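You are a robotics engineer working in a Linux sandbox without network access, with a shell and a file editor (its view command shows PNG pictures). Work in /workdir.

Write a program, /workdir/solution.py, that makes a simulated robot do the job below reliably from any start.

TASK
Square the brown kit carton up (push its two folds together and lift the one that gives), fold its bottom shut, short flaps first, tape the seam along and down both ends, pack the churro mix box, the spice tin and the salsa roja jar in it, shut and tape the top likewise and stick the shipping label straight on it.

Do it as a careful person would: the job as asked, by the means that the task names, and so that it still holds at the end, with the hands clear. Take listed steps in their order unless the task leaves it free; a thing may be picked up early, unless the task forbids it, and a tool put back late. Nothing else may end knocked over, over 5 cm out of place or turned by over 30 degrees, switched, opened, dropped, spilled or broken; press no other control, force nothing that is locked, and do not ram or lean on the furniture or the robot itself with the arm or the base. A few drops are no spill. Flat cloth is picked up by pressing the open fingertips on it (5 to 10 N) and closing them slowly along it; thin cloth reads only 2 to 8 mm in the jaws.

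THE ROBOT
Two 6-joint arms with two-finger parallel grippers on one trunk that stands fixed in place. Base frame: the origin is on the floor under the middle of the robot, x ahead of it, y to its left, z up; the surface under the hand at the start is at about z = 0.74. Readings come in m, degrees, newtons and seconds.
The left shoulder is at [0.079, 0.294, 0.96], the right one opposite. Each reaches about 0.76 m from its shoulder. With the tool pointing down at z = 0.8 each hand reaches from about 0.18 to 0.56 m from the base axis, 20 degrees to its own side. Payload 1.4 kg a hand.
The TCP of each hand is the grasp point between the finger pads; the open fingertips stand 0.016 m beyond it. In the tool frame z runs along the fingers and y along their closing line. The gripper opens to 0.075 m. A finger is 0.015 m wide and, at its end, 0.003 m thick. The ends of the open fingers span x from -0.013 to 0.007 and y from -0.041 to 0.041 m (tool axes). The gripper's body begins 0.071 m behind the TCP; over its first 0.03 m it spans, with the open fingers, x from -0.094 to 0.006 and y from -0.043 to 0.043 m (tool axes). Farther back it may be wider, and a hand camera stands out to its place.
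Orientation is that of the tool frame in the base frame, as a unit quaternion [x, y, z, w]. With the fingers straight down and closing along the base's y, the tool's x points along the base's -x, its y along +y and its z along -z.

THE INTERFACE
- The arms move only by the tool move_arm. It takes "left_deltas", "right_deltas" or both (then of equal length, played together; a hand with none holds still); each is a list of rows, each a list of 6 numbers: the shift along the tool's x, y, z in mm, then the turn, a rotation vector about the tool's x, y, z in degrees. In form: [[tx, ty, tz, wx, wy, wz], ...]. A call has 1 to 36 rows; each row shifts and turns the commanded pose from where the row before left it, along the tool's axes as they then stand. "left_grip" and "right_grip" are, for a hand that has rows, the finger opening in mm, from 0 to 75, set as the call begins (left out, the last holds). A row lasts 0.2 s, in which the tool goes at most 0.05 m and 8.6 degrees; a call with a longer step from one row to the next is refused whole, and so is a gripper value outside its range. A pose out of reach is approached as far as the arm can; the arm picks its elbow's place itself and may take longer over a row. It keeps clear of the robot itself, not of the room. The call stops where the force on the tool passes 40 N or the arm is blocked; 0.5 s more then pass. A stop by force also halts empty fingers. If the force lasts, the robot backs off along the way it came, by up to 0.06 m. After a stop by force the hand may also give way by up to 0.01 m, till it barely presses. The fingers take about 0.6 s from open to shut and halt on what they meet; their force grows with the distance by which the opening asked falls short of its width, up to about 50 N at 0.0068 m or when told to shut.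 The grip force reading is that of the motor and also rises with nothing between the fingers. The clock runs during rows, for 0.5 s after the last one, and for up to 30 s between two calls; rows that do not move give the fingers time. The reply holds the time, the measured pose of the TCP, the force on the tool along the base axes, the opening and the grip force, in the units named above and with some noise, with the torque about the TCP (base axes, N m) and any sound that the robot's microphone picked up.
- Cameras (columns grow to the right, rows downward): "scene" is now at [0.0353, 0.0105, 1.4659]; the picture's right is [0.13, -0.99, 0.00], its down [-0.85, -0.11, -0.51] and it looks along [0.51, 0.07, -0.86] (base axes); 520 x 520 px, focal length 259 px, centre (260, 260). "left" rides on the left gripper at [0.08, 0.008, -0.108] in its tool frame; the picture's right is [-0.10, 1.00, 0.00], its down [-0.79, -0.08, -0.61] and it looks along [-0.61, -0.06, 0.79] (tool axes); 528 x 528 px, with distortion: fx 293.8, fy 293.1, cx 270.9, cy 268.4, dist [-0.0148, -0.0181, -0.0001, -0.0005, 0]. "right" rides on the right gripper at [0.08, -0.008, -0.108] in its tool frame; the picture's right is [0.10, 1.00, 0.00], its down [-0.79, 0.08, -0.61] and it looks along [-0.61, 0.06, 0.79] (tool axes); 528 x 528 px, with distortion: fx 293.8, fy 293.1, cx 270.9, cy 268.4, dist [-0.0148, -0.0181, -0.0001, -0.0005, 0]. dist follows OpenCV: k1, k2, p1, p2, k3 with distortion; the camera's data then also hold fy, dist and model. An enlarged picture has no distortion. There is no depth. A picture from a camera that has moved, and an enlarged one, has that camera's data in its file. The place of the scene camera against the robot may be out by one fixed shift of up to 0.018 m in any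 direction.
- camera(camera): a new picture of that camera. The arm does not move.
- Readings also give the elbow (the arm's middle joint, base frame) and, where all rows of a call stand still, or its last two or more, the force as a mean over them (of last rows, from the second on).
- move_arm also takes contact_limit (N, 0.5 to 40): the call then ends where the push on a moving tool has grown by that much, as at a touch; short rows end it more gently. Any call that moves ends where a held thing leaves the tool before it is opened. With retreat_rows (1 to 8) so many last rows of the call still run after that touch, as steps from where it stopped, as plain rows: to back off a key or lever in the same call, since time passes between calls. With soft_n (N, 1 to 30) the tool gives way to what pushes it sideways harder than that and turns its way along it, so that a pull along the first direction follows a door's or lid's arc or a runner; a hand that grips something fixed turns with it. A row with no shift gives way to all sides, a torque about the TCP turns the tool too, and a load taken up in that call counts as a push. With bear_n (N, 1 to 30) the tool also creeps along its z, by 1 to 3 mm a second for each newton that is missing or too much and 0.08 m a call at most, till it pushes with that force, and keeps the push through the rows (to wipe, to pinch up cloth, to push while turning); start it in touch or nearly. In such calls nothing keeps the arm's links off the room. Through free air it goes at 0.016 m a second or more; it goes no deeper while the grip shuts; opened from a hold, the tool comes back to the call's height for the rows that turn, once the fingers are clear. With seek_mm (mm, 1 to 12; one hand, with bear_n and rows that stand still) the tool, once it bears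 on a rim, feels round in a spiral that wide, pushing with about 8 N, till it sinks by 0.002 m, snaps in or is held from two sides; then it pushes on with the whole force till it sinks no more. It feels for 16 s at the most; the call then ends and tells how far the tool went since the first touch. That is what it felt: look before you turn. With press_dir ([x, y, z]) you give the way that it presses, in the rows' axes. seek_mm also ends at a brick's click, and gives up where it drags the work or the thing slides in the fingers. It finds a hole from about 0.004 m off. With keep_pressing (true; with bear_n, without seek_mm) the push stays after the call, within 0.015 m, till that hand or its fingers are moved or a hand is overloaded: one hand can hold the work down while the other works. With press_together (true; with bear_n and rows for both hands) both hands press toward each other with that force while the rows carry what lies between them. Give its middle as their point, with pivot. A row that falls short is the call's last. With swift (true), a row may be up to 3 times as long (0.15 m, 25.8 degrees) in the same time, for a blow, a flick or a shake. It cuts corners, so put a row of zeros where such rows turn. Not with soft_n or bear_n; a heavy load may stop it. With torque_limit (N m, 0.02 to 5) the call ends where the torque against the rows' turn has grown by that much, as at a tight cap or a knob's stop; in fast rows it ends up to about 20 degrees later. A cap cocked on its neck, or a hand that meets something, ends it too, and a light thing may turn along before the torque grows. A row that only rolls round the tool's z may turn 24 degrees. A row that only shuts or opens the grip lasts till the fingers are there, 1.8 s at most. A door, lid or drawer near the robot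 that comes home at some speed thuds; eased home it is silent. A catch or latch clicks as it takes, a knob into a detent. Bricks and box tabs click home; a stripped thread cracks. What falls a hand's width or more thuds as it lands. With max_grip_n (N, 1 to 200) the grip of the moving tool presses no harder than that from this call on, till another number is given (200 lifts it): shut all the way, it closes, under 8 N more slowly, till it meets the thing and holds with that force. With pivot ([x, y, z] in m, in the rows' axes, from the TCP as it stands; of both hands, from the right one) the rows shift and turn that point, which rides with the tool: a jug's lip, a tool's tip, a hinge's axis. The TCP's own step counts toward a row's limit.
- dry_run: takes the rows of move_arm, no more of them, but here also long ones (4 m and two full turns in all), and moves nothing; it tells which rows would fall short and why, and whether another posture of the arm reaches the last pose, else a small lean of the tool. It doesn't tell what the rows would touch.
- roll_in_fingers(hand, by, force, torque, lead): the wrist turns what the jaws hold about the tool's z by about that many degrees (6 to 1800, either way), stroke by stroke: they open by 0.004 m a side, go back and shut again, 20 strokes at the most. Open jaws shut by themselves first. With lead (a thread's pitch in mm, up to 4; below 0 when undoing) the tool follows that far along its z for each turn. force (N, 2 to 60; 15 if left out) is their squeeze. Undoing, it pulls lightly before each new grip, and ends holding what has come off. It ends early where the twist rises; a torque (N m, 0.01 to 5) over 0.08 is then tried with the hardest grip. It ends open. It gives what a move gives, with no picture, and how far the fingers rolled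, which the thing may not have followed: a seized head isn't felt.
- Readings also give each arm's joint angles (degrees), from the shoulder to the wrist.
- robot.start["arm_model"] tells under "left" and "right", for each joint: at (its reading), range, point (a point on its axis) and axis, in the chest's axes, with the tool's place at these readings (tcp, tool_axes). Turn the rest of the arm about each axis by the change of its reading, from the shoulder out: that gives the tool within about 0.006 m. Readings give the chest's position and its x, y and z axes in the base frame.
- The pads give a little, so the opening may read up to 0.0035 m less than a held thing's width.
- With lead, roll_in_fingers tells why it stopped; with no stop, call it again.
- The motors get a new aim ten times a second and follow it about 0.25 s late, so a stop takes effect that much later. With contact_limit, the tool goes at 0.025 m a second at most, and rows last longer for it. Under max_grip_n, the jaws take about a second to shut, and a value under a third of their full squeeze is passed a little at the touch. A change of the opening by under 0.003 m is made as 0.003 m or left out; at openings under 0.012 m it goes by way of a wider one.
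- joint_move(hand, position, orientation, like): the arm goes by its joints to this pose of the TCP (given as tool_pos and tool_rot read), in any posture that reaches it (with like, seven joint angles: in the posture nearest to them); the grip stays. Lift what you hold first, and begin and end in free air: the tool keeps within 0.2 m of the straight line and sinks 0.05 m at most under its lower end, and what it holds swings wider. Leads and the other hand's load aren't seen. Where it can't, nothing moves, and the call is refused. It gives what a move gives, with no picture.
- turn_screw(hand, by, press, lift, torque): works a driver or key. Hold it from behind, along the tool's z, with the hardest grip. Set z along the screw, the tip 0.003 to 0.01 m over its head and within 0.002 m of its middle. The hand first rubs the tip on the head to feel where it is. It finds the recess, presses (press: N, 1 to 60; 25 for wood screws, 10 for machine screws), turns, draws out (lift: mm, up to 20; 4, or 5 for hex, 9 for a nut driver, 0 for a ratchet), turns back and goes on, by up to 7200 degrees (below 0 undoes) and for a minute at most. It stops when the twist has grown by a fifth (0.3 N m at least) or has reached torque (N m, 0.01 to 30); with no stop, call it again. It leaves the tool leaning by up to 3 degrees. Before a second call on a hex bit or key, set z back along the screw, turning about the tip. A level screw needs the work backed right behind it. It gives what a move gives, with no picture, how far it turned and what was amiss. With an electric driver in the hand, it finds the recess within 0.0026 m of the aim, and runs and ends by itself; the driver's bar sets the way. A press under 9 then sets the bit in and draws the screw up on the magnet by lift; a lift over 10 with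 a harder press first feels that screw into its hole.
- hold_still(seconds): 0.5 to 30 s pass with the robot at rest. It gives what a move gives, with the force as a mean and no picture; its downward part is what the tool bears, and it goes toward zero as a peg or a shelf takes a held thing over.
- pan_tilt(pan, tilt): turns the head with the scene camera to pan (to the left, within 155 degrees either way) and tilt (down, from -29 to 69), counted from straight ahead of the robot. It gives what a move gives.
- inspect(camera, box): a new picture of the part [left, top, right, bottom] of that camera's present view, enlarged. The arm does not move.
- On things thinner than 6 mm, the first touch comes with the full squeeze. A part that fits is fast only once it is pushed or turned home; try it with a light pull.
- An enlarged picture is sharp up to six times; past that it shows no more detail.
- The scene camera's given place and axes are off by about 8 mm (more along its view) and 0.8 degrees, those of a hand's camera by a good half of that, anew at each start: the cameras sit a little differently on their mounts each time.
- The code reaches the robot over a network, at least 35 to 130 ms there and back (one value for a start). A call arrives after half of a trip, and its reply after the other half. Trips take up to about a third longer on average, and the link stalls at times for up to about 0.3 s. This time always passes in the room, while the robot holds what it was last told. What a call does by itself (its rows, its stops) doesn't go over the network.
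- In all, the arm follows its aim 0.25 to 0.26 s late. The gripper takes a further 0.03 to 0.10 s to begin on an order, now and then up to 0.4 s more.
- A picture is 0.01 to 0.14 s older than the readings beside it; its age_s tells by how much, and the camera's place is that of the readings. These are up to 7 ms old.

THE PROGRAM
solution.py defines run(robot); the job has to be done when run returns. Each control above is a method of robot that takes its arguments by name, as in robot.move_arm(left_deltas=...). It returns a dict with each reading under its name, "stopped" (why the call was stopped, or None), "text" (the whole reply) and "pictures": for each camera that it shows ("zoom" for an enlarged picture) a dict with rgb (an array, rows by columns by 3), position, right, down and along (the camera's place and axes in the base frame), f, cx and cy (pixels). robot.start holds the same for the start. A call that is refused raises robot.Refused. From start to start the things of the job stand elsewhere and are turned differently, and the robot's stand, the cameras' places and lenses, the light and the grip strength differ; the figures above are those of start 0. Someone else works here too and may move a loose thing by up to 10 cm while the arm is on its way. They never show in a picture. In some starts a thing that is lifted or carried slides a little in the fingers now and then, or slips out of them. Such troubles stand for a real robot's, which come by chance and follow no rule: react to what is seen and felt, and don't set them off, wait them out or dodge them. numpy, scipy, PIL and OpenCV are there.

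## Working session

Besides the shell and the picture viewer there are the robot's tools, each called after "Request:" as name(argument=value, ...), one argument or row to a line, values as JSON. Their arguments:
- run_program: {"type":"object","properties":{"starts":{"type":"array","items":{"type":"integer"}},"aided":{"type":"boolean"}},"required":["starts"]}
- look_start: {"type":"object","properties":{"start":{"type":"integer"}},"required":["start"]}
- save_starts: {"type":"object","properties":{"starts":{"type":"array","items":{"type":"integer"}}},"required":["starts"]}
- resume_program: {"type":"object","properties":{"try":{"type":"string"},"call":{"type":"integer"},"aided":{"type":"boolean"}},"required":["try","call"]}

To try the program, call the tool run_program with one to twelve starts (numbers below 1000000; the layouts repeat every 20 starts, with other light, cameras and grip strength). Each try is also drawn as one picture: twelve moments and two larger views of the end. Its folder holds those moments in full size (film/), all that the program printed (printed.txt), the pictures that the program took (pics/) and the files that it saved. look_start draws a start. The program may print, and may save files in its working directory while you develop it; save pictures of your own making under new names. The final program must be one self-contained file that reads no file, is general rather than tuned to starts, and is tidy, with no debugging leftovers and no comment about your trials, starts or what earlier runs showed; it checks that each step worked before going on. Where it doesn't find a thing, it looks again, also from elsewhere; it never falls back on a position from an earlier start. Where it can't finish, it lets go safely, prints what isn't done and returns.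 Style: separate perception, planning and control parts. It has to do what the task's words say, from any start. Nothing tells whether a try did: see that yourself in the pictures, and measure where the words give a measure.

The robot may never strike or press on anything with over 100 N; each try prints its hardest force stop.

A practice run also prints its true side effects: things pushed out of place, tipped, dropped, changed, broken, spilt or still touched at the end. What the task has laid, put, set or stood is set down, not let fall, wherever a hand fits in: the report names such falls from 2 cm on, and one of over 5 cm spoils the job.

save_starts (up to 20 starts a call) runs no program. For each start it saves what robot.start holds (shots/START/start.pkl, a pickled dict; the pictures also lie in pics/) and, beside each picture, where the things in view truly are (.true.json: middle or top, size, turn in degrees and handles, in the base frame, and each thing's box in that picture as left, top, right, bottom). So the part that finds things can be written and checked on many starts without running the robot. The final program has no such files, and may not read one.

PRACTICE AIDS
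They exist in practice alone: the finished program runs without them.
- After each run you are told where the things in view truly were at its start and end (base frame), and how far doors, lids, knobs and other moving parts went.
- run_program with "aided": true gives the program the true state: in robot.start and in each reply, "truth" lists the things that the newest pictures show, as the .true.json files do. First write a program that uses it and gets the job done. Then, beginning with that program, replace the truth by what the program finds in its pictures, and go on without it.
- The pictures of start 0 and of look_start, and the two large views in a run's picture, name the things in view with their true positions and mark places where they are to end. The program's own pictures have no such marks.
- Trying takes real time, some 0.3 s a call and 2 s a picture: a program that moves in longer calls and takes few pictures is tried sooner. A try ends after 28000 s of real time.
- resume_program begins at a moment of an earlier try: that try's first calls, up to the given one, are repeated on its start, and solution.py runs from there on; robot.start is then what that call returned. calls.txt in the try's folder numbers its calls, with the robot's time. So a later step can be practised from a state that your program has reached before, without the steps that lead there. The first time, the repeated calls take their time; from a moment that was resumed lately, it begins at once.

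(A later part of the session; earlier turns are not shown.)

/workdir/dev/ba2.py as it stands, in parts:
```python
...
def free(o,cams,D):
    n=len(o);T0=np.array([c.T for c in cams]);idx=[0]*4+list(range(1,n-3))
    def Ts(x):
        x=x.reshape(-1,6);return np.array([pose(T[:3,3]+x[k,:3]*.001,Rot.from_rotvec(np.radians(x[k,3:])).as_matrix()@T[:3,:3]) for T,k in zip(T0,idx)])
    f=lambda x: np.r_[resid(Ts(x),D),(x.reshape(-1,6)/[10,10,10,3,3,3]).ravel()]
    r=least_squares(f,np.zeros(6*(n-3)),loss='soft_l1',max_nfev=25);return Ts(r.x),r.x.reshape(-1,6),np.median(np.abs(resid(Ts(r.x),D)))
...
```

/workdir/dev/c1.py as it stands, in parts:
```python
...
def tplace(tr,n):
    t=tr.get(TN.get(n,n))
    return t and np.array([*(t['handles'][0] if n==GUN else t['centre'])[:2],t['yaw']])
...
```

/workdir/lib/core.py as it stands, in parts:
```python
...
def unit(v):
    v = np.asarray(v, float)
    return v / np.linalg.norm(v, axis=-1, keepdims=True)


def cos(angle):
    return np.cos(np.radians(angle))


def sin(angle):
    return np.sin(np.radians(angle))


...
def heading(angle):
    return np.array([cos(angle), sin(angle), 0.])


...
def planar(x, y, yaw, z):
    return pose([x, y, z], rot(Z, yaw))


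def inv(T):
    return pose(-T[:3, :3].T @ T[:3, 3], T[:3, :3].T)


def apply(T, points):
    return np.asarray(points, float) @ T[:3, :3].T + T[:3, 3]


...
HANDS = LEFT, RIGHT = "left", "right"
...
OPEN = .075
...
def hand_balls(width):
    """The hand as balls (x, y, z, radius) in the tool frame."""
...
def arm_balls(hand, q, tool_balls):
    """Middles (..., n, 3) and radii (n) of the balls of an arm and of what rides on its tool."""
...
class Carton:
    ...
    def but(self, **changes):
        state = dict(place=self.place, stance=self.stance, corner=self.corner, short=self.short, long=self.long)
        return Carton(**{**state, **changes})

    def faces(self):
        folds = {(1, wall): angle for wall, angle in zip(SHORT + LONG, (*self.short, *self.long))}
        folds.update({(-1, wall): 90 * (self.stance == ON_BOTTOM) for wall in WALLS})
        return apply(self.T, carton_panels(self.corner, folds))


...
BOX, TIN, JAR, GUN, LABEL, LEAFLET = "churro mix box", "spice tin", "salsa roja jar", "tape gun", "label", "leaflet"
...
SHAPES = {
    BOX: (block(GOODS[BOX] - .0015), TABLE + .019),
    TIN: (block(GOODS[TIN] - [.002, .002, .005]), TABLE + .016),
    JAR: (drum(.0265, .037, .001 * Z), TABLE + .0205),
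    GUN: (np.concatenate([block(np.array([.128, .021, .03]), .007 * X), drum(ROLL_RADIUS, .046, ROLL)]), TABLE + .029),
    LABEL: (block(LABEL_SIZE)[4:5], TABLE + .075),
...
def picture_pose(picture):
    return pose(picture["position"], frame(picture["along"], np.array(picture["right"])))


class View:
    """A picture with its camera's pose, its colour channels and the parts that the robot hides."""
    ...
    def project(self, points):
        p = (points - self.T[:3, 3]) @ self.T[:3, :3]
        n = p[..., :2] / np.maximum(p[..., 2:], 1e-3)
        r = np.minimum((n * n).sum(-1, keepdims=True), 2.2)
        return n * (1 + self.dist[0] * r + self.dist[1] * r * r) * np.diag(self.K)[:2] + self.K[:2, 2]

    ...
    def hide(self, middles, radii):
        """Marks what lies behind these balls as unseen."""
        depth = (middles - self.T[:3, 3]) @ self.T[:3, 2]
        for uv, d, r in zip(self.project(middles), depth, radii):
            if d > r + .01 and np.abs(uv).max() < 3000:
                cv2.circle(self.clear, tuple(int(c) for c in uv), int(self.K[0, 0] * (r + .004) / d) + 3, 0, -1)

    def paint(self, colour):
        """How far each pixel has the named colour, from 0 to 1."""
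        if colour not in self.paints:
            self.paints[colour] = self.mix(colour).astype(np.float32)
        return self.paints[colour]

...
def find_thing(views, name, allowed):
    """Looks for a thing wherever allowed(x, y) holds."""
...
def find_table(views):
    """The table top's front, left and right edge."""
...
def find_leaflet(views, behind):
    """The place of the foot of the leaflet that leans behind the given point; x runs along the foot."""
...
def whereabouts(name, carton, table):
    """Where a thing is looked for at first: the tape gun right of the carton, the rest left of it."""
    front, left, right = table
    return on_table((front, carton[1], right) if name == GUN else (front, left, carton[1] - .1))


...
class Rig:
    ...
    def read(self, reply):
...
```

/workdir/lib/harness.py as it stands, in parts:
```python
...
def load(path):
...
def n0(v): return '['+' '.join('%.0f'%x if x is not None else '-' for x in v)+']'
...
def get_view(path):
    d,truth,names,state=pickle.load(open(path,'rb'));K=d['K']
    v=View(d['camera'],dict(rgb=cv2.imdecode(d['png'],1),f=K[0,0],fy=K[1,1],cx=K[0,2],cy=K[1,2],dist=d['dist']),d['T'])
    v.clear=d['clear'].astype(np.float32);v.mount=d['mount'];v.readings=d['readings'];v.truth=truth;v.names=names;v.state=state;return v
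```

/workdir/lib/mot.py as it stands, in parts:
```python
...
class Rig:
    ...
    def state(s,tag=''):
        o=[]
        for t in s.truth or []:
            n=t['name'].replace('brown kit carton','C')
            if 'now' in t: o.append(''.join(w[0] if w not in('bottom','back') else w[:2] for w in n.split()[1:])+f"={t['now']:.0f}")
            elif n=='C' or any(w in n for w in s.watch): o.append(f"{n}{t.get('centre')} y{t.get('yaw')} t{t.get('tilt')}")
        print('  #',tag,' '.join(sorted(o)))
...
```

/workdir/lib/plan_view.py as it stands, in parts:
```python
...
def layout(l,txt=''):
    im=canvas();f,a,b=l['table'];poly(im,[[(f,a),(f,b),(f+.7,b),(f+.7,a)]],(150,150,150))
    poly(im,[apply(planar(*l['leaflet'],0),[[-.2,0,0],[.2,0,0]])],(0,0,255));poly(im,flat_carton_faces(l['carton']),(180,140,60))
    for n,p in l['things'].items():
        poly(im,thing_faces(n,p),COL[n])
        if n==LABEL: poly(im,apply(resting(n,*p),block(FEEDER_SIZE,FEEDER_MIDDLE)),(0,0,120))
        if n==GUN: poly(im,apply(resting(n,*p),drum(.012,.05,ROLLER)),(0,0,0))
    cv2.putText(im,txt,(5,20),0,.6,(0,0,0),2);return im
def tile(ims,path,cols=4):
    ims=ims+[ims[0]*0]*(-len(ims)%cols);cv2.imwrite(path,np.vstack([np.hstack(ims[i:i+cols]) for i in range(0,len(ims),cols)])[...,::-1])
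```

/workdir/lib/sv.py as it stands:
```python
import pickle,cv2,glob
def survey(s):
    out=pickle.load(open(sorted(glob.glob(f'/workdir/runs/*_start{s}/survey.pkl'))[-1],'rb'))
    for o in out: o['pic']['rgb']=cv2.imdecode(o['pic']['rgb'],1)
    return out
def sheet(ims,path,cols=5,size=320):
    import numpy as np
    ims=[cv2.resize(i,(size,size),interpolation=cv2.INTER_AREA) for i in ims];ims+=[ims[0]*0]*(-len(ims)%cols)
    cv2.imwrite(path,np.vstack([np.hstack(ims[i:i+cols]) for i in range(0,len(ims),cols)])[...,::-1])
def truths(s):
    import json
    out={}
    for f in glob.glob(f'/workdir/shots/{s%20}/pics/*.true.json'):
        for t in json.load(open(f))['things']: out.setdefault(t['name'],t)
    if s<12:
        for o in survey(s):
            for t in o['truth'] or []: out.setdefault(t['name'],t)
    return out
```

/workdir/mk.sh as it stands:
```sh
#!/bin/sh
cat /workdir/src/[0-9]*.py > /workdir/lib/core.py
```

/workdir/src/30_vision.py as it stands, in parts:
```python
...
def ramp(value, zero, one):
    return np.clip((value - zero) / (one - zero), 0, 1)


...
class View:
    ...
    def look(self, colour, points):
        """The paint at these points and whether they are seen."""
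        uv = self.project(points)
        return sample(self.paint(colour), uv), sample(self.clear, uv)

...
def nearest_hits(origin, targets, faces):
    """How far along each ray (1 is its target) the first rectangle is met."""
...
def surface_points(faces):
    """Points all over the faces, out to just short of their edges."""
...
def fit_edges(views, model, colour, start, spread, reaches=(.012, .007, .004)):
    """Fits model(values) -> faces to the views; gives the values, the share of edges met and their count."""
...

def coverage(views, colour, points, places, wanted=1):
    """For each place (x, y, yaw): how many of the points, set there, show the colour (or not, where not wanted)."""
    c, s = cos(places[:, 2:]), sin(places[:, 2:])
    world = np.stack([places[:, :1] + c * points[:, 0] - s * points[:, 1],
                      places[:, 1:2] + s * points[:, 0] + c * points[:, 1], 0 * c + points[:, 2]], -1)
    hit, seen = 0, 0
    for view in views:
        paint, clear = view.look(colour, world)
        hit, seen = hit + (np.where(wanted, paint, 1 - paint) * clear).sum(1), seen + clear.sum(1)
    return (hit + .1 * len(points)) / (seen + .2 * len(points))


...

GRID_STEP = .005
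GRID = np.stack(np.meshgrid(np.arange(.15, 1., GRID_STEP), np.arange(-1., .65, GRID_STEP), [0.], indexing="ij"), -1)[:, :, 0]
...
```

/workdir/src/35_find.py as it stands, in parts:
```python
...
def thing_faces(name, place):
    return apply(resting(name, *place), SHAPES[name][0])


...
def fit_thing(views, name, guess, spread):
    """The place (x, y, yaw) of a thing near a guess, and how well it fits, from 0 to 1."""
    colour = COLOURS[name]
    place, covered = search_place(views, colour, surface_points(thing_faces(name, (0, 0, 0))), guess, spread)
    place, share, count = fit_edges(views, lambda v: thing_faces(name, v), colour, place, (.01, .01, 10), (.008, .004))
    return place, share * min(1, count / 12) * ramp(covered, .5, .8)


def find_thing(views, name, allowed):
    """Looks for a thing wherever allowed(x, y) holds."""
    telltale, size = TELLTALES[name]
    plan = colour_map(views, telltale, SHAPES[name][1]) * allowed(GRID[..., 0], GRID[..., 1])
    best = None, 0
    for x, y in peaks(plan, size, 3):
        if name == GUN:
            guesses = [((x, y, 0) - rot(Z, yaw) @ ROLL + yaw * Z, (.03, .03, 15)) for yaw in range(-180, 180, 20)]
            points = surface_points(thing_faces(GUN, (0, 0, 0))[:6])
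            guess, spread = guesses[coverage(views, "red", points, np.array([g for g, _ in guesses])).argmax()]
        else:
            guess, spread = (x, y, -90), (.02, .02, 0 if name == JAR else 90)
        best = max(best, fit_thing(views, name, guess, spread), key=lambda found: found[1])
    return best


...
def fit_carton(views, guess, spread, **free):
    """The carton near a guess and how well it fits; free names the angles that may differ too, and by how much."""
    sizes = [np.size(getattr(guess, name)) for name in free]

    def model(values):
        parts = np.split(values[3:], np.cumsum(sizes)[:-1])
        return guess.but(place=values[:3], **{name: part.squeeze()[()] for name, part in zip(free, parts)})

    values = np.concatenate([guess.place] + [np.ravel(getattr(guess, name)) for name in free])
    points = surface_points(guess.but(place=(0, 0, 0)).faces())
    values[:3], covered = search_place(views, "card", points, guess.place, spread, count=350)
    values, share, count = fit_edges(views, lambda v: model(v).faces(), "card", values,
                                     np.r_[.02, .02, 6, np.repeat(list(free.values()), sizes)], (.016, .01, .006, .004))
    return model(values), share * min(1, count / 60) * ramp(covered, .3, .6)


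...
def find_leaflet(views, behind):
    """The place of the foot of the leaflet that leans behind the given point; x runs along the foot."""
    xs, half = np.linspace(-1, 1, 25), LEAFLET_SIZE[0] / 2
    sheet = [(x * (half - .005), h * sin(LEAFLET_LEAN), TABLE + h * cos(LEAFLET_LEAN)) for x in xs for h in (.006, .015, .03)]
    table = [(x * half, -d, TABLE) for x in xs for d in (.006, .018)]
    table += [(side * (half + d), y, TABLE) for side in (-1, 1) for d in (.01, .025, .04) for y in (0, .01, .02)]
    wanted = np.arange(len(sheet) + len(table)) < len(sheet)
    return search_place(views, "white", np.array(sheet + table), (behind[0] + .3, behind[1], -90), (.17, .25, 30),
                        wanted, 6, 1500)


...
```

```bash
cd /workdir && ./lg 034 42; ./tr 034 start42 . 200 | cut -d' ' -f1,3- | tail -32
```

```text
{'churro mix box': '[585 279 -90]' 'spice tin': '[367 295 -1]' 'salsa roja jar': '[466 175 -90]' 'tape gun': '[412 -645 30]' 'label': '[605 74 -90]'}
grasp 1.2022981210742862 0.008022981210742863 0.008022981210742863 1.0
room [0.007 0.007 0.01 0.015 0.024 0.025 0.025]
[198 347s] salsa roja jar '[75 46 28]' 240.0 0 [53 40 28]
[199 347s] sal fit 0.48 [383 -55 -78] [1 -0] [2 1] true [391 -53 -78] [-1 -0 1 1]
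[200 347s] checkpoint sal
[205 358s] shifted fit 0.25 [445 -174 -74] [-8 9] [-4 -1] true [430 -162 -85] [-1 -0 1 1]
[205 358s] checkpoint shifted
[220 401s] short fit 0.15 [445 -174 -74] [90 90] [-4 -1] true [423 -153 -82] [-1 50 1 67]
[221 401s] checkpoint short
 !stopped move_arm stopped in row 10 right hand: the arm was blocked hand on something outside; the commanded pose is now the measured one
Traceback most recent call last:
 File "/workdir/lib/core.py" line 2106 in fold
 rig.stroke{hand: [AimT f * push - .15 * Z fingertipwidths[n] finger if finger else fingertip for T f push n in steps]
 OTHER[hand]: [backing-f * push * [1 1 0] for _ f push _ in steps]}
 speed=.1 openings={hand: widths[k]} if finger else None
 File "/workdir/lib/core.py" line 1637 in stroke
 self.sendself.paced{hand: poses + poses[-1:] * rest for hand poses in commands.items} openings **options
 File "/workdir/lib/harness.py" line 65 in logged
 try: sendrigcommands*a**k
 File "/workdir/lib/core.py" line 1610 in send
 raise Stoppedself.reply["stopped"]
core.Stopped: stopped in row 10 right hand: the arm was blocked hand on something outside; the commanded pose is now the measured one
[231 417s] end
194 body/pack/stroke L lag[1 1 3] F[1 0 0] w54 | [466 -37 792] -78 90 c88 [-1 -0 1 1]  
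195 body/pack/stroke L lag[0 2 2] F[-3 -2 -1] w54 | [466 -37 792] -78 90 c88 [-1 -0 1 1]  
196 body/pack/stroke L lag[9 4 10] F[1 0 1] w54 | [466 -37 792] -78 90 c88 [-1 -0 1 1]  
197 body/pack/grip L lag[9 4 9] F[-1 1 1] w65 | [466 -37 792] -78 90 c88 [-1 -0 1 1]  
198 body/pack/stroke L lag[2 -0 0] F[-2 -2 -1] w65 | [466 -37 792] -78 90 c88 [-1 -0 1 1]  
201 body/turn/travel L lag[0 4 2] F[-2 0 2] w40 R lag[4 -2 2] F[1 -0 -0] w0 | [466 -37 792] -78 90 c88 [-1 -0 1 1]  
202 body/turn/stroke L lag[0 3 0] F[-7 1 -4] w40 R lag[3 2 -2] F[7 -1 3] w0 | [466 -37 792] -80 90 c88 [-1 -0 1 1]  
203 body/turn/stroke L lag[0 2 1] F[-12 -3 2] w40 R lag[0 -2 -2] F[12 3 -3] w0 | [508 -155 792] -85 90 c88 [-1 -0 1 1]  
204 body/turn/stroke L lag[1 -2 -4] F[1 1 -1] w40 R lag[-1 1 1] F[3 2 -2] w0 | [507 -155 792] -85 90 c88 [-1 -0 1 1]  
206 body/fold_short_flaps/travel L lag[-1 -1 -6] F[1 0 -1] w50 R lag[1 -2 -2] F[-0 1 -1] w50 | [507 -155 792] -85 90 c88 [-1 -0 1 1]  
207 fold_short_flaps/fold/stroke R lag[-0 -1 -4] F[8 4 1] w50 L lag[7 2 5] F[-3 -0 -0] w50 | [491 -152 792] -76 90 c88 [-1 14 1 11]  
208 fold_short_flaps/fold/stroke R lag[10 1 -8] F[7 3 3] w50 L lag[6 1 4] F[-3 0 0] w50 | [491 -152 792] -76 90 c88 [-1 29 1 10]  
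209 fold_short_flaps/fold/stroke R lag[9 1 -10] F[4 -2 3] w50 L lag[4 -0 2] F[-4 -1 0] w50 | [491 -152 792] -76 90 c88 [-1 50 1 8]  
210 body/fold_short_flaps/stroke L lag[3 1 -3] F[2 2 -0] w50 R lag[10 1 -9] F[1 -0 3] w50 | [491 -152 792] -76 90 c88 [-1 50 1 1]  
211 fold_short_flaps/fold/stroke L lag[-1 -1 -3] F[-11 -3 0] w50 R lag[3 0 -3] F[5 1 1] w50 | [491 -152 792] -76 90 c88 [-1 50 1 24]  
212 fold_short_flaps/fold/stroke L lag[-4 -2 -7] F[-8 -3 0] w50 R lag[3 0 -4] F[3 1 2] w50 | [491 -152 792] -76 90 c88 [-1 50 1 43]  
213 fold_short_flaps/fold/stroke L lag[-7 -2 -6] F[-4 -1 3] w50 R lag[3 -0 -4] F[2 -3 2] w50 | [491 -152 792] -76 90 c88 [-1 50 1 56]  
214 body/fold_short_flaps/stroke L lag[-12 -2 -1] F[-7 -3 6] w50 R lag[7 1 -0] F[2 2 4] w50 | [491 -152 792] -76 90 c88 [-4 76 1 76]  
215 body/fold_short_flaps/stroke L lag[-7 1 6] F[-7 -5 8] w50 R lag[15 1 -1] F[1 0 4] w50 | [492 -152 792] -76 90 c88 [-9 85 1 96]  
216 body/fold_short_flaps/stroke L lag[2 1 8] F[-0 -2 5] w50 R lag[18 4 -3] F[3 2 2] w50 | [499 -142 792] -82 90 c88 [-5 86 1 110]  
217 body/fold_short_flaps/stroke L lag[4 0 7] F[-3 -3 4] w50 R lag[17 4 -3] F[4 1 2] w50 | [499 -142 792] -82 90 c88 [-4 86 1 111]  
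219 body/fold_short_flaps/stroke L lag[0 1 -6] F[-1 -0 -2] w50 R lag[1 -0 -3] F[-1 -2 -1] w50 | [499 -142 792] -82 90 c88 [-1 50 1 67]  
222 body/shut_long_flaps/travel L lag[0 1 -0] F[-1 -0 -0] w60 R lag[4 -0 1] F[1 6 1] w0 | [499 -142 792] -82 90 c88 [-1 50 1 67]  
223 body/shut_long_flaps/stroke L lag[3 2 3] F[-4 -1 0] w60 | [499 -142 792] -82 90 c88 [-1 50 1 67]  
224 body/shut_long_flaps/grip L lag[3 -4 0] F[-2 -0 0] w3 | [511 -120 792] -75 90 c88 [-1 50 1 66]  
225 shut_long_flaps/fold/stroke R lag[4 13 -3] F[-0 7 2] w0 L lag[1 -5 -2] F[-0 -7 4] w3 | [508 -125 795] -76 91 c88 [3 50 2 66]  
226 shut_long_flaps/fold/stroke R lag[9 31 5] F[-0 9 5] w0 L lag[0 -7 -2] F[1 -6 6] w3 | [507 -130 796] -77 91 c89 [5 50 3 67]  
227 shut_long_flaps/fold/stroke R lag[12 47 15] F[-0 13 13] w0 L lag[1 -10 -2] F[-2 -6 4] w3 | [503 -133 792] -78 90 c89 [5 50 2 67]  
228 shut_long_flaps/fold/stroke R lag[13 64 40] F[-0 5 20] w0 L lag[2 -13 -2] F[-0 0 5] w3 | [503 -133 792] -78 90 c89 [5 50 2 67]  
229 body/shut_long_flaps/stroke L lag[2 -12 0] F[-1 -1 -0] w3 R lag[13 64 35] F[-2 5 24] w0 | [503 -133 792] -78 90 c89 [5 50 2 67]  
230 body/shut_long_flaps/grip L lag[0 -4 -1] F[1 -0 0] w60 | [503 -133 792] -78 90 c89 [5 50 2 67]  
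231 shut_long_flaps/fold/stroke L lag[0 0 0] F[0 -1 -0] w60 R lag[0 0 0] F[-0 -1 1] w0 | [521 -143 792] -87 90 c89 [1 50 1 67]  stopped in row 10 (right hand): the arm was blocked (hand on someth
```

```bash
cd /workdir && cat lib/dv.py | head -40; ls runs/034_start42/*.pkl; cat > dev/v1.py <<'E'
import sys;sys.path.insert(0,'/workdir/lib')
from harness import *
def draw(v,faces,col=(0,255,0),img=None):
    img=v.rgb[...,::-1].copy() if img is None else img
    for f in faces: cv2.polylines(img,[(v.project(f)*8).astype(np.int32)],True,col,1,cv2.LINE_AA,3)
    return img
if __name__=='__main__':
    ims=[]
    for n in (199,205,220):
        v=get_view(f'/workdir/runs/034_start42/view_{n}.pkl');c=v.state[0]
        im=draw(v,c.faces());im[v.clear<.5]=im[v.clear<.5]*.5+60
        ims.append(np.vstack([cv2.resize(im,(520,420)),cv2.resize(np.dstack([v.paint('card')*255]*3).astype(np.uint8),(520,420))]));print(v.rgb.shape)
    cv2.imwrite('/tmp/a.png',np.hstack(ims))
E
python dev/v1.py
```

```text
from core import *
from sv import survey,sheet,truths
np.set_printoptions(precision=2,suppress=True,linewidth=220)
def draw(view,faces,edges=None,scale=1):
    im=view.rgb.copy();im[view.clear<.5]//=2;im=cv2.resize(im,None,fx=scale,fy=scale,interpolation=cv2.INTER_CUBIC)
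    for f in faces:
        P=np.concatenate([np.linspace(f[k],f[(k+1)%4],6) for k in range(4)]);uv=view.project(P)
        if np.abs(uv).max()<3000: cv2.polylines(im,[((uv*scale-.5)*16).astype(np.int32)],True,(0,255,255),1,cv2.LINE_AA,4)
    if edges is not None:
        for p in edges.found: cv2.circle(im,tuple(int(c) for c in p*scale),1,(255,0,255),-1)
    return im
def sviews(s):
    out=[]
    for o in survey(s):
        v=View(o['h'] or 'scene',o['pic'],picture_pose(o['pic']));v.tag=o['tag']
        v.readings=v.q={h:inverse(h,o['T'][h])[0] for h in HANDS}
        v.mount=inv(o['T'][o['h']])@v.T if o['h'] else v.T
        for h in HANDS: v.hide(*arm_balls(h,v.q[h],hand_balls(0 if o['tag']=='shut' else OPEN)))
        out.append(v)
    return out
runs/034_start42/ck_sal.pkl
runs/034_start42/ck_shifted.pkl
runs/034_start42/ck_short.pkl
runs/034_start42/view_188.pkl
runs/034_start42/view_193.pkl
runs/034_start42/view_199.pkl
runs/034_start42/view_200.pkl
runs/034_start42/view_205.pkl
runs/034_start42/view_220.pkl
runs/034_start42/view_221.pkl
(520, 520, 3)
(520, 520, 3)
(520, 520, 3)
```

View /tmp/a.png

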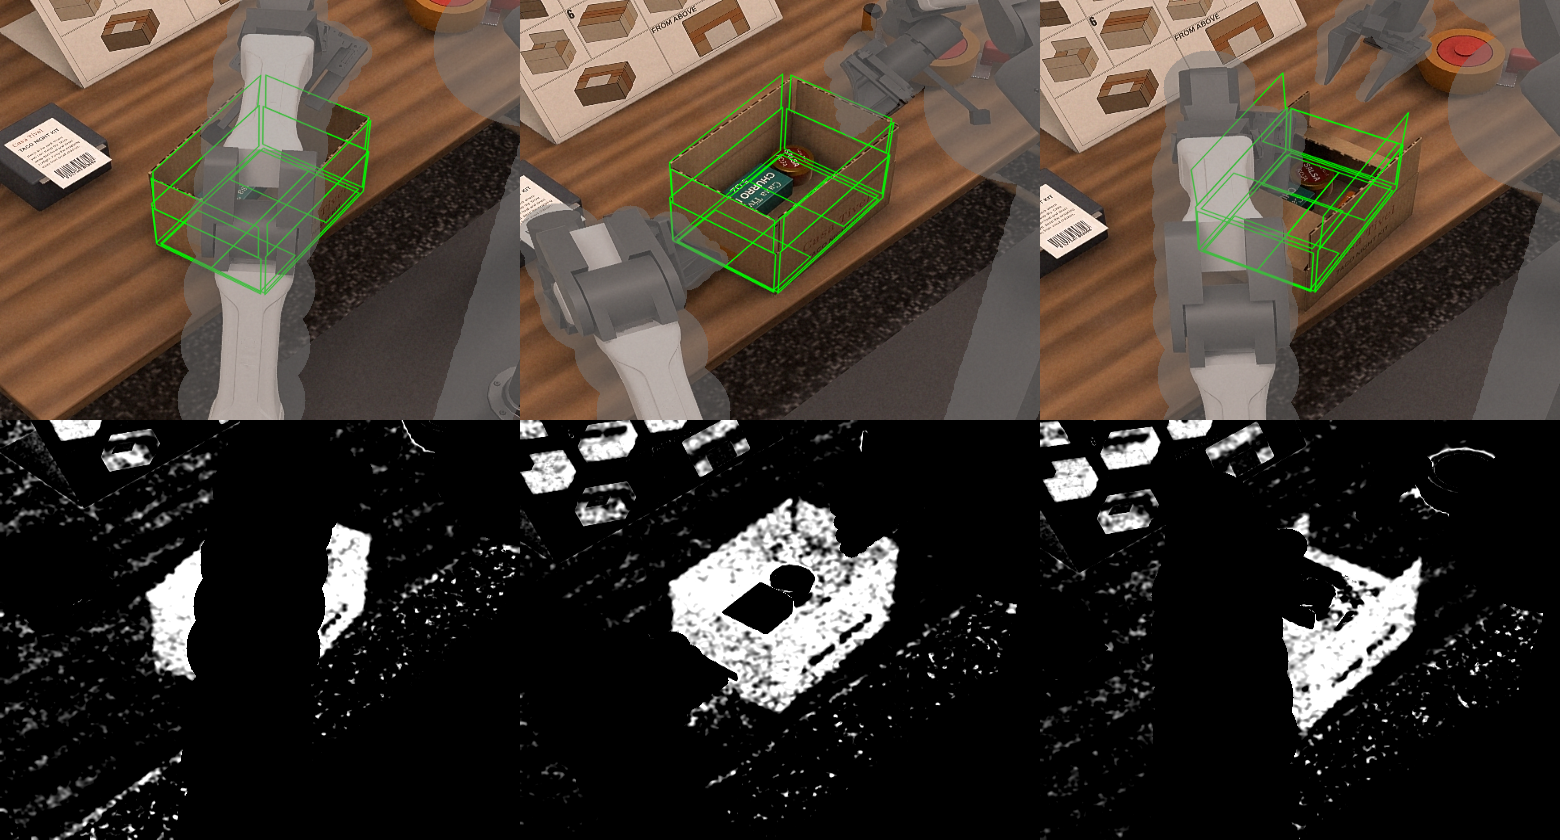

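```bash
cd /workdir && python - <<'E'
p='src/30_vision.py';s=open(p).read()
a=s.index('def coverage(');b=s.index('GRID_STEP = ')
new='''def coverage(probes, colour, places):
    """For each place (x, y, yaw): how well the probes (view, points, whether the colour is wanted), set there, agree."""
    c, s = cos(places[:, 2:]), sin(places[:, 2:])
    hit, seen = 0, 0
    for view, points, wanted in probes:
        world = np.stack([places[:, :1] + c * points[:, 0] - s * points[:, 1],
                          places[:, 1:2] + s * points[:, 0] + c * points[:, 1], 0 * c + points[:, 2]], -1)
        paint, clear = view.look(colour, world)
        hit, seen = hit + (np.where(wanted, paint, 1 - paint) * clear).sum(1), seen + clear.sum(1)
    doubt = .2 * max(len(points) for _, points, _ in probes)
    return (hit + doubt / 2) / (seen + doubt)


def all_over(views, faces):
    """Probes for the whole surface of a model."""
    points = surface_points(faces)
    return [(view, points, True) for view in views]


def around_outline(view, faces, place, depths):
    """A probe on both sides of the outline of a model that stands at the place."""
    eye = view.T[:3, 3]
    starts, ends = faces.reshape(-1, 3), np.roll(faces, -1, 1).reshape(-1, 3)
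    counts = np.maximum(1, np.linalg.norm(ends - starts, axis=1) / .022).astype(int)
    share = np.concatenate([(np.arange(n) + .5) / n for n in counts])[:, None]
    along = (ends - starts).repeat(counts, 0)
    points = starts.repeat(counts, 0) + share * along
    across = unit(np.cross(points - eye, along))
    on_outline = np.not_equal(*(np.isfinite(nearest_hits(eye, points + side * .005 * across, faces)) for side in (-1, 1)))
    points = np.concatenate([(points + side * depth * across)[on_outline] for depth in depths for side in (-1, 1)])
    return view, apply(inv(planar(*place, 0)), points), np.isfinite(nearest_hits(eye, points, faces))


def search_place(probes, colour, start, spread, rounds=5, count=250):
    """The place near start at which the probes agree best with the colour."""
    random = np.random.default_rng(0)
    best, spread = np.array(start, float), np.array(spread, float)
    for _ in range(rounds):
        places = np.vstack([best, best + random.uniform(-1, 1, (count, 3)) * spread])
        scores = coverage(probes, colour, places)
        best, spread = places[scores.argmax()], spread * .45
    return best, scores.max()


'''
s=s[:a]+new+s[b:];open(p,'w').write(s)
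p='src/35_find.py';s=open(p).read()
s=s.replace('search_place(views, colour, surface_points(thing_faces(name, (0, 0, 0))), guess, spread)','search_place(all_over(views, thing_faces(name, (0, 0, 0))), colour, guess, spread)')
s=s.replace('''            points = surface_points(thing_faces(GUN, (0, 0, 0))[:6])
            guess, spread = guesses[coverage(views, "red", points, np.array([g for g, _ in guesses])).argmax()]''','''            handle = all_over(views, thing_faces(GUN, (0, 0, 0))[:6])
            guess, spread = guesses[coverage(handle, "red", np.array([g for g, _ in guesses])).argmax()]''')
s=s.replace('''    points = surface_points(guess.but(place=(0, 0, 0)).faces())
    values[:3], covered = search_place(views, "card", points, guess.place, spread, count=350)
    values, share, count = fit_edges(views, lambda v: model(v).faces(), "card", values,
                                     np.r_[.02, .02, 6, np.repeat(list(free.values()), sizes)], (.016, .01, .006, .004))
    return model(values), share * min(1, count / 60) * ramp(covered, .3, .6)''','''    stages = [((.012, .03, .06), spread)] if spread[0] > .03 else []
    for depths, spread in stages + [((.004, .01, .02), np.minimum(spread, (.025, .025, 10)))]:
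        probes = [around_outline(view, model(values).faces(), values[:3], depths) for view in views]
        values[:3], covered = search_place(probes, "card", values[:3], spread, 4, 300)
    values, share, count = fit_edges(views, lambda v: model(v).faces(), "card", values,
                                     np.r_[.01, .01, 4, np.repeat(list(free.values()), sizes)], (.009, .006, .004))
    return model(values), share * min(1, count / 60) * ramp(covered, .55, .7)''')
s=s.replace('''    return search_place(views, "white", np.array(sheet + table), (behind[0] + .3, behind[1], -90), (.17, .25, 30),
                        wanted, 6, 1500)''','''    probes = [(view, np.array(sheet + table), wanted) for view in views]
    return search_place(probes, "white", (behind[0] + .3, behind[1], -90), (.17, .25, 30), 6, 1500)''')
open(p,'w').write(s)
E
./mk.sh; cat > dev/v2.py <<'E'
import sys;sys.path.insert(0,'/workdir/lib');sys.path.insert(0,'/workdir/dev')
from harness import *
from v1 import draw
import time
ims=[]
for n in (193,199,200,205,220,221):
    v=get_view(f'/workdir/runs/034_start42/view_{n}.pkl');c=v.state[0]
    if n>210: c=c.but(short=60)
    for d,sp in (((0,0,0),(.02,.02,8)),((.015,-.015,6),(.02,.02,8)),((.07,.06,15),(.11,.11,25))):
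        t=time.time();f,q=fit_carton([v],c.but(place=c.place+d),sp,corner=2,short=15 if n>210 else 2,long=2)
        print(n,'%.2f'%q,n0(f.place*[1e3,1e3,1]),n0(f.short),n0(f.long),'%.1f %.1fs'%(f.corner,time.time()-t))
E
python dev/v2.py; sed -n 1,30p dev/c1.py
```

```text
193 0.51 [383 -55 -78] [1 2] [1 1] 88.6 0.3s
193 0.49 [384 -56 -78] [1 2] [2 0] 88.9 0.3s
193 0.48 [382 -55 -77] [1 2] [1 1] 87.7 0.3s
199 0.55 [383 -55 -78] [1 1] [2 1] 89.4 0.2s
199 0.52 [384 -56 -78] [1 2] [2 0] 88.4 0.2s
199 0.47 [383 -56 -78] [1 1] [3 1] 88.7 0.3s
200 0.65 [383 -55 -78] [1 1] [2 1] 89.1 0.2s
200 0.49 [382 -54 -78] [2 1] [2 2] 88.1 0.2s
200 0.64 [382 -55 -78] [1 1] [2 1] 88.5 0.3s
205 0.58 [425 -165 -85] [-1 5] [3 -0] 87.7 0.2s
205 0.62 [424 -164 -85] [0 2] [2 0] 87.7 0.2s
205 0.59 [425 -165 -85] [-1 3] [3 -0] 87.6 0.3s
220 0.48 [415 -158 -82] [58 56] [-1 1] 90.2 0.2s
220 0.08 [431 -203 -72] [44 68] [-7 -3] 91.2 0.2s
220 0.50 [414 -155 -82] [63 60] [-2 2] 88.7 0.3s
221 0.61 [415 -158 -82] [43 56] [-1 1] 90.0 0.2s
221 0.14 [427 -190 -76] [56 62] [-6 -1] 92.8 0.2s
221 0.66 [415 -153 -82] [65 53] [-1 1] 86.9 0.2s
import sys;sys.path.insert(0,'/workdir/lib')
from dv import *
import time,pickle
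TN={BOX:BOX,TIN:TIN,JAR:JAR,GUN:'red tape gun',LABEL:'shipping label'}
def tplace(tr,n):
    t=tr.get(TN.get(n,n))
    return t and np.array([*(t['handles'][0] if n==GUN else t['centre'])[:2],t['yaw']])
def err(p,t,n=''):
    if t is None or p is None: return np.zeros(3)*np.nan
    d=(p-t)*[1e3,1e3,1];d[2]=0 if n==JAR else wrap(d[2],180);return d
if __name__=='__main__':
  np.set_printoptions(precision=1)
  for s in map(int,sys.argv[1:]):
    V=[v for v in sviews(s) if v.tag!='shut'];tr=truths(s);t0=time.time();vs=V[:4]
    c,q=find_flat_carton(vs);th={};qs=[q];
    ok=lambda x,y:(y<c[1]+.55)&(x<.78)
    for n in (GUN,LABEL,BOX,TIN,JAR):
        def allowed(x,y):
            m=ok(x,y)
            if GUN in th: m=m&(y>c[1])
            return m
        p,q=find_thing(vs,n,allowed);qs.append(q)
        if q>.3: th[n]=p
    t1=time.time();cal,c2,th2,share=calibrate(V[1:],c,th)
    print(s,'q',(np.array(qs)*100).round(),f'share {share:.2f} t {t1-t0:.1f} {time.time()-t1:.1f}','C',err(c2,tplace(tr,'brown kit carton')),*[f'{n[:3]}{err(p,tplace(tr,n),n)}' for n,p in th2.items()])
    k=np.r_[[1e3]*3,[1]*3];print('    S',cal.values[:6]*k,'L',cal.offsets[LEFT],cal.values[12:18]*k,'R',cal.offsets[RIGHT],cal.values[24:]*k)
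    F=np.concatenate([flat_carton_faces(c2)]+[thing_faces(n,p) for n,p in th2.items()])
    sheet([draw(v,F) for v in V[1:]],f'/tmp/c{s}.png',5,380)
```

```bash
cd /workdir && cat dev/lay.py; cat lib/mock.py; cat lib/rooms.py; cat lib/plan_view.py | head -30
```

```text
import sys;sys.path.insert(0,'/workdir/lib');sys.path.insert(0,'/workdir/dev')
from dv import *
from c1 import tplace
import pickle
leaf=pickle.load(open('/workdir/dev/leaf.pkl','rb'));print(leaf[0])
L={}
for s in range(12):
    tr=truths(s);c=tplace(tr,'brown kit carton');th={n:tplace(tr,n) for n in SHAPES}
    st=pickle.load(open(f'/workdir/shots/{s}/start.pkl','rb'))
    if s<12: V=sviews(s)[:4]
    else:
        p=st['pictures']['scene'];v=View('scene',p,picture_pose(p));V=[v]
        for h in HANDS: v.hide(*arm_balls(h,np.delete(st[h+'_joint angles'],2),hand_balls(OPEN)))
    table=find_table(V);lf,q=find_leaflet(V,apply(lying(*c,FLAT),[0,0,0]))
    for n in th:
        if th[n] is None: th[n]=find_thing(V,n,whereabouts(n,c,table))[0];print(s,n,th[n])
    L[s]=dict(carton=c,things=th,table=table,leaflet=lf,start={k:v for k,v in st.items() if k!='pictures'})
    print(s,np.array(table),lf,round(q,2),st['left_tool_pos'],st['right_tool_pos'])
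pickle.dump(L,open('/workdir/dev/layouts.pkl','wb'))
"""kinematic stand-in for dry runs; the carton is drawn where the program believes it to be"""
from core import *
import pickle,time,copy
LAY=pickle.load(open('/workdir/dev/layouts.pkl','rb'))
COLS={BOX:(30,120,110),TIN:(235,115,35),JAR:(150,35,25),LABEL:(245,240,232)}
class Mock:
    class Refused(Exception): pass
    def __init__(s,lay):
        s.l=lay;st=lay['start'];s.t=0;s.cpu=time.process_time();s.job=None;s.pics=0;s.frames=[];s.worst=[]
        s.T={h:pose(st[h+'_tool_pos'],Rotation.from_quat(st[h+'_tool_rot']).as_matrix()) for h in HANDS};s.w={h:OPEN for h in HANDS}
        s.th={n:resting(n,*p) for n,p in lay['things'].items()};s.held={h:None for h in HANDS}
        s.cam=pose([.035,.01,1.466],frame(heading(-15)*cos(57)-Z*sin(57),heading(-105)));s.compute=0
        s.start=dict(s.reply(),pictures={'scene':s.shot(s.cam,259)});s.start['head pan, tilt']=[0,0]
    def tick(s):
        d=time.process_time()-s.cpu;s.t+=d+.1;s.compute+=d
    def reply(s):
        r=dict(stopped=None,clock=s.t,text='')
        for h in HANDS:
            q=inverse(h,s.T[h])[0];q=np.clip(q,*LIMITS.T);T=forward(h,q)
            r[h+'_tool_pos']=T[:3,3];r[h+'_tool_rot']=Rotation.from_matrix(T[:3,:3]).as_quat();r[h+'_joint angles']=np.insert(q,2,0);r[h+'_gripper_width']=s.w[h];r[h+'_contact_force']=[0,0,0];r[h+'_moment']=[0,0,0];r[h+'_grasp_force']=0
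        s.cpu=time.process_time();return r
    def real(s,h):
        q=np.clip(inverse(h,s.T[h])[0],*LIMITS.T)
        if s.held[h]: q=q-give(h,q,apply(s.held[h][1],ROLL*(s.held[h][0]==GUN)),WEIGHTS[s.held[h][0]]*Z)
        return forward(h,q)
    def move_arm(s,**k):
        s.tick();n=0;f=3 if k.get('swift') else 1
        for h in HANDS:
            rows=k.get(h+'_deltas')
            if h+'_grip' in k:
                assert rows and 0<=k[h+'_grip']<=75;w=k[h+'_grip']/1000
                if s.held[h] and w>s.w[h]:
                    nme=s.held[h][0];s.th[nme]=resting(nme,*place_of(s.T[h]@s.held[h][1]));s.held[h]=None
                if not s.held[h]:
                    s.w[h]=w
                    for nme,T in s.th.items():
                        if w<.001 and np.linalg.norm(T[:3,3]-s.T[h][:3,3])<(.07 if nme==LABEL else .05 if nme==GUN else .03): s.held[h]=(nme,inv(s.T[h])@T);s.w[h]=0 if nme==LABEL else gripped_width(nme)
            if rows is None: continue
            assert 1<=len(rows)<=36 and n in (0,len(rows));n=len(rows)
            for r in np.array(rows):
                if np.linalg.norm(r[:3])>50*f or np.linalg.norm(r[3:])>8.6*f: raise s.Refused(f'row too long {r}')
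                s.T[h]=s.T[h]@pose(r[:3]/1000,turn(r[3:]))
                m=inverse(h,s.T[h])[1]
                if m<-.5: s.worst.append((round(s.t),h,round(float(m))))
            if s.held[h]: s.th[s.held[h][0]]=s.real(h)@s.held[h][1]
        s.t+=.5+.2*n;return s.reply()
    def hold_still(s,seconds): s.tick();assert .5<=seconds<=30;s.t+=seconds;return s.reply()
    def pan_tilt(s,**k): s.tick();s.t+=1;return s.reply()
    def camera(s,camera):
        s.tick();T=s.cam if camera=='scene' else s.T[camera]@pose(EYE,frame([-.61,0,.79],Y))
        r=dict(pictures={camera:s.shot(T,259 if camera=='scene' else 293)});s.cpu=time.process_time();return r
    def inspect(s,camera,box):
        s.tick();assert camera=='scene';l,t,r,b=box;assert 0<=l<r<=520 and 0<=t<b<=520,box
        d=s.cam[:3,:3]@[((l+r)/2-260)/259,((t+b)/2-260)/259,1];f=259*520/max(r-l,b-t)*np.linalg.norm(d)**1.5
        r=dict(pictures={'zoom':s.shot(pose(s.cam[:3,3],frame(d,s.cam[:3,0])),f)});s.cpu=time.process_time();return r
    def shot(s,T,f):
        s.pics+=1;im=np.full((520,520,3),90,np.uint8);items=[]
        def pr(P): p=(np.asarray(P,float)-T[:3,3])@T[:3,:3];return p[...,:2]/np.maximum(p[...,2:],.02)*f+259.5,p[...,2]
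        def face(F,col,bias=0):
            uv,z=pr(F)
            if z.min()>.02:
                n=unit(np.cross(F[1]-F[0],F[3]-F[0]));k=.62+.38*abs(n@unit([.25,.15,1]))
                items.append((np.linalg.norm(F.mean(0)-T[:3,3])+bias,uv,tuple(float(c*k) for c in col)))
        fr,a,b=s.l['table']
        for x in np.arange(0,.7,.1):
            for y in np.linspace(b,a,13)[:-1]:
                w=(a-b)/12;face(np.array([(fr+x,y,TABLE),(fr+x+.102,y,TABLE),(fr+x+.102,y+w+.002,TABLE),(fr+x,y+w+.002,TABLE)]),(135,95,63),9)
        P=planar(*s.l['leaflet'],TABLE)@pose([0,0,0],rot(X,-25));face(apply(P,[(-.2,0,0),(.2,0,0),(.2,0,.3),(-.2,0,.3)]),(255,250,240),5)
        F=s.job.belief() if s.job and hasattr(s.job,'belief') and s.job.belief() is not None else flat_carton_faces(s.l['carton'])
        for c in F: face(c,(185,148,98))
        for c in apply(resting(LABEL,*s.l['things'][LABEL]),block(FEEDER_SIZE,FEEDER_MIDDLE)): face(c,(55,58,66),.05)
        for n,P in s.th.items():
            for k,c in enumerate(apply(P,SHAPES[n][0])): face(c,COLS.get(n) or ((190,55,45) if k<6 else (175,100,35)),-.05*(n==LABEL))
        for h in HANDS:
            m,r=arm_balls(h,inverse(h,s.T[h])[0],hand_balls(s.w[h]));uv,z=pr(m)
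            for c,d,q in zip(uv,z,r):
                if d>q+.01: items.append((d,(c,q*f/d),(35,35,35)))
        for d,g,col in sorted(items,key=lambda i:-i[0]):
            if isinstance(g,tuple): cv2.circle(im,tuple(int(v) for v in np.clip(g[0],-9e3,9e3)),int(g[1]),col,-1,cv2.LINE_AA)
            else: cv2.fillConvexPoly(im,(g*16).astype(np.int32),col,cv2.LINE_AA,4)
        s.frames.append(im)
        return dict(rgb=im,position=T[:3,3],right=T[:3,0],down=T[:3,1],along=T[:3,2],f=f,cx=260,cy=260)
import sys;sys.path.insert(0,'/workdir/lib')
from mock import *
np.set_printoptions(precision=2,suppress=True,linewidth=200)
def room_of(l):
    r=Room();r.solids[LEAFLET]=leaflet_solids(l['leaflet']);T=resting(LABEL,*l['things'][LABEL]);r.solids['feeder']=[solid(T,FEEDER_SIZE,FEEDER_MIDDLE)];r.solids[LABEL]=thing_solids(LABEL,T);return r
if __name__=='__main__':
  for s in (5,8,11,2,0):
    l=LAY[s];c=Carton(l['carton'],corner=FLAT);r=room_of(l)
    for h,sts in ((LEFT,[(10,0),(10,20),(20,30),(30,30)]),(RIGHT,[(0,0),(0,-30),(16,-10)])):
      for st in sts:
        P=squaring_strokes(c,dict.fromkeys(HANDS,st))[h];q,m=inverse(h,P);cl=clearance(*arm_balls(h,q,hand_balls(0)),r.without())
        print(s,h,st,m.round(),(cl*1e3).round(),q[m.argmin()].round())
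from core import *
S=520
def px(p): p=np.asarray(p);return np.stack([(.6-p[...,1])*S/1.55*1,(1.0-p[...,0])*S/1.55],-1)
def canvas():
    im=np.full((int(S/1.55),S,3),255,np.uint8)
    for y in (.3,-.3):
        c=tuple(px([.06,y]).astype(int).tolist());cv2.circle(im,c,3,(0,0,0),-1);cv2.circle(im,c,int(.5*S/1.55),(200,200,200),1)
    return im
def poly(im,F,col):
    for f in F: cv2.polylines(im,[(px(f)*16).astype(np.int32)],True,col,1,cv2.LINE_AA,4)
COL={BOX:(0,140,140),TIN:(255,120,0),JAR:(200,0,0),GUN:(200,0,0),LABEL:(0,0,0)}
def layout(l,txt=''):
    im=canvas();f,a,b=l['table'];poly(im,[[(f,a),(f,b),(f+.7,b),(f+.7,a)]],(150,150,150))
    poly(im,[apply(planar(*l['leaflet'],0),[[-.2,0,0],[.2,0,0]])],(0,0,255));poly(im,flat_carton_faces(l['carton']),(180,140,60))
    for n,p in l['things'].items():
        poly(im,thing_faces(n,p),COL[n])
        if n==LABEL: poly(im,apply(resting(n,*p),block(FEEDER_SIZE,FEEDER_MIDDLE)),(0,0,120))
        if n==GUN: poly(im,apply(resting(n,*p),drum(.012,.05,ROLLER)),(0,0,0))
    cv2.putText(im,txt,(5,20),0,.6,(0,0,0),2);return im
def tile(ims,path,cols=4):
    ims=ims+[ims[0]*0]*(-len(ims)%cols);cv2.imwrite(path,np.vstack([np.hstack(ims[i:i+cols]) for i in range(0,len(ims),cols)])[...,::-1])
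```

```bash
cd /workdir && cat > dev/lay2.py <<'E'
import sys;sys.path.insert(0,'/workdir/lib');sys.path.insert(0,'/workdir/dev')
from dv import *
from c1 import tplace
import pickle,glob,json
L=pickle.load(open('/workdir/dev/layouts.pkl','rb'))
for s in range(12,20):
    tr={}
    for f in sorted(glob.glob(f'/workdir/shots/{s}/pics/*.true.json')):
        d=json.load(open(f));d=d if isinstance(d,list) else d['things']
        for t in d: tr[t['name']]=t
    c=tplace(tr,'brown kit carton');th={n:tplace(tr,n) for n in SHAPES}
    st=pickle.load(open(f'/workdir/shots/{s}/start.pkl','rb'))
    p=st['pictures']['scene'];v=View('scene',p,picture_pose(p));V=[v]
    for h in HANDS: v.hide(*arm_balls(h,np.delete(st[h+'_joint angles'],2),hand_balls(OPEN)))
    table=find_table(V);t=tr.get('carton leaflet');lf=np.r_[np.array(t['centre'][:2])-.045*heading(t['yaw']+90)[:2],t['yaw']] if t else find_leaflet(V,c)[0]
    for n in th:
        if th[n] is None: print(s,'missing',n);th[n]=find_thing(V,n,whereabouts(n,c,table))[0]
        if th[n] is None: th[n]=np.array([c[0]+.03,c[1]-.42,5]) if n==GUN else np.array([c[0]-.05,c[1]+.25,0])
    L[s]=dict(carton=c,things=th,table=table,leaflet=lf,start={k:v for k,v in st.items() if k!='pictures'})
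pickle.dump(L,open('/workdir/dev/layouts.pkl','wb'))
from plan_view import *
tile([cv2.resize(layout(L[s],str(s))[50:300,:500],(390,195),interpolation=cv2.INTER_AREA) for s in range(20)],'/tmp/a.png',4)
E
python dev/lay2.py
```

```text
12 missing tape gun
13 missing tape gun
14 missing tape gun
15 missing tape gun
16 missing tape gun
17 missing tape gunTraceback (most recent call last):
  File "/workdir/dev/lay2.py", line 15, in <module>
    table=find_table(V);t=tr.get('carton leaflet');lf=np.r_[np.array(t['centre'][:2])-.045*heading(t['yaw']+90)[:2],t['yaw']] if t else find_leaflet(V,c)[0]
                                                                                                                                        ~~~~~~~~~~~~^^^^^
  File "/workdir/lib/core.py", line 733, in find_leaflet
    return search_place(probes, "white", (behind[0] + .3, behind[1], -90), (.17, .25, 30), 6, 1500)
                                          ~~~~~~^^^
TypeError: 'NoneType' object is not subscriptable
```

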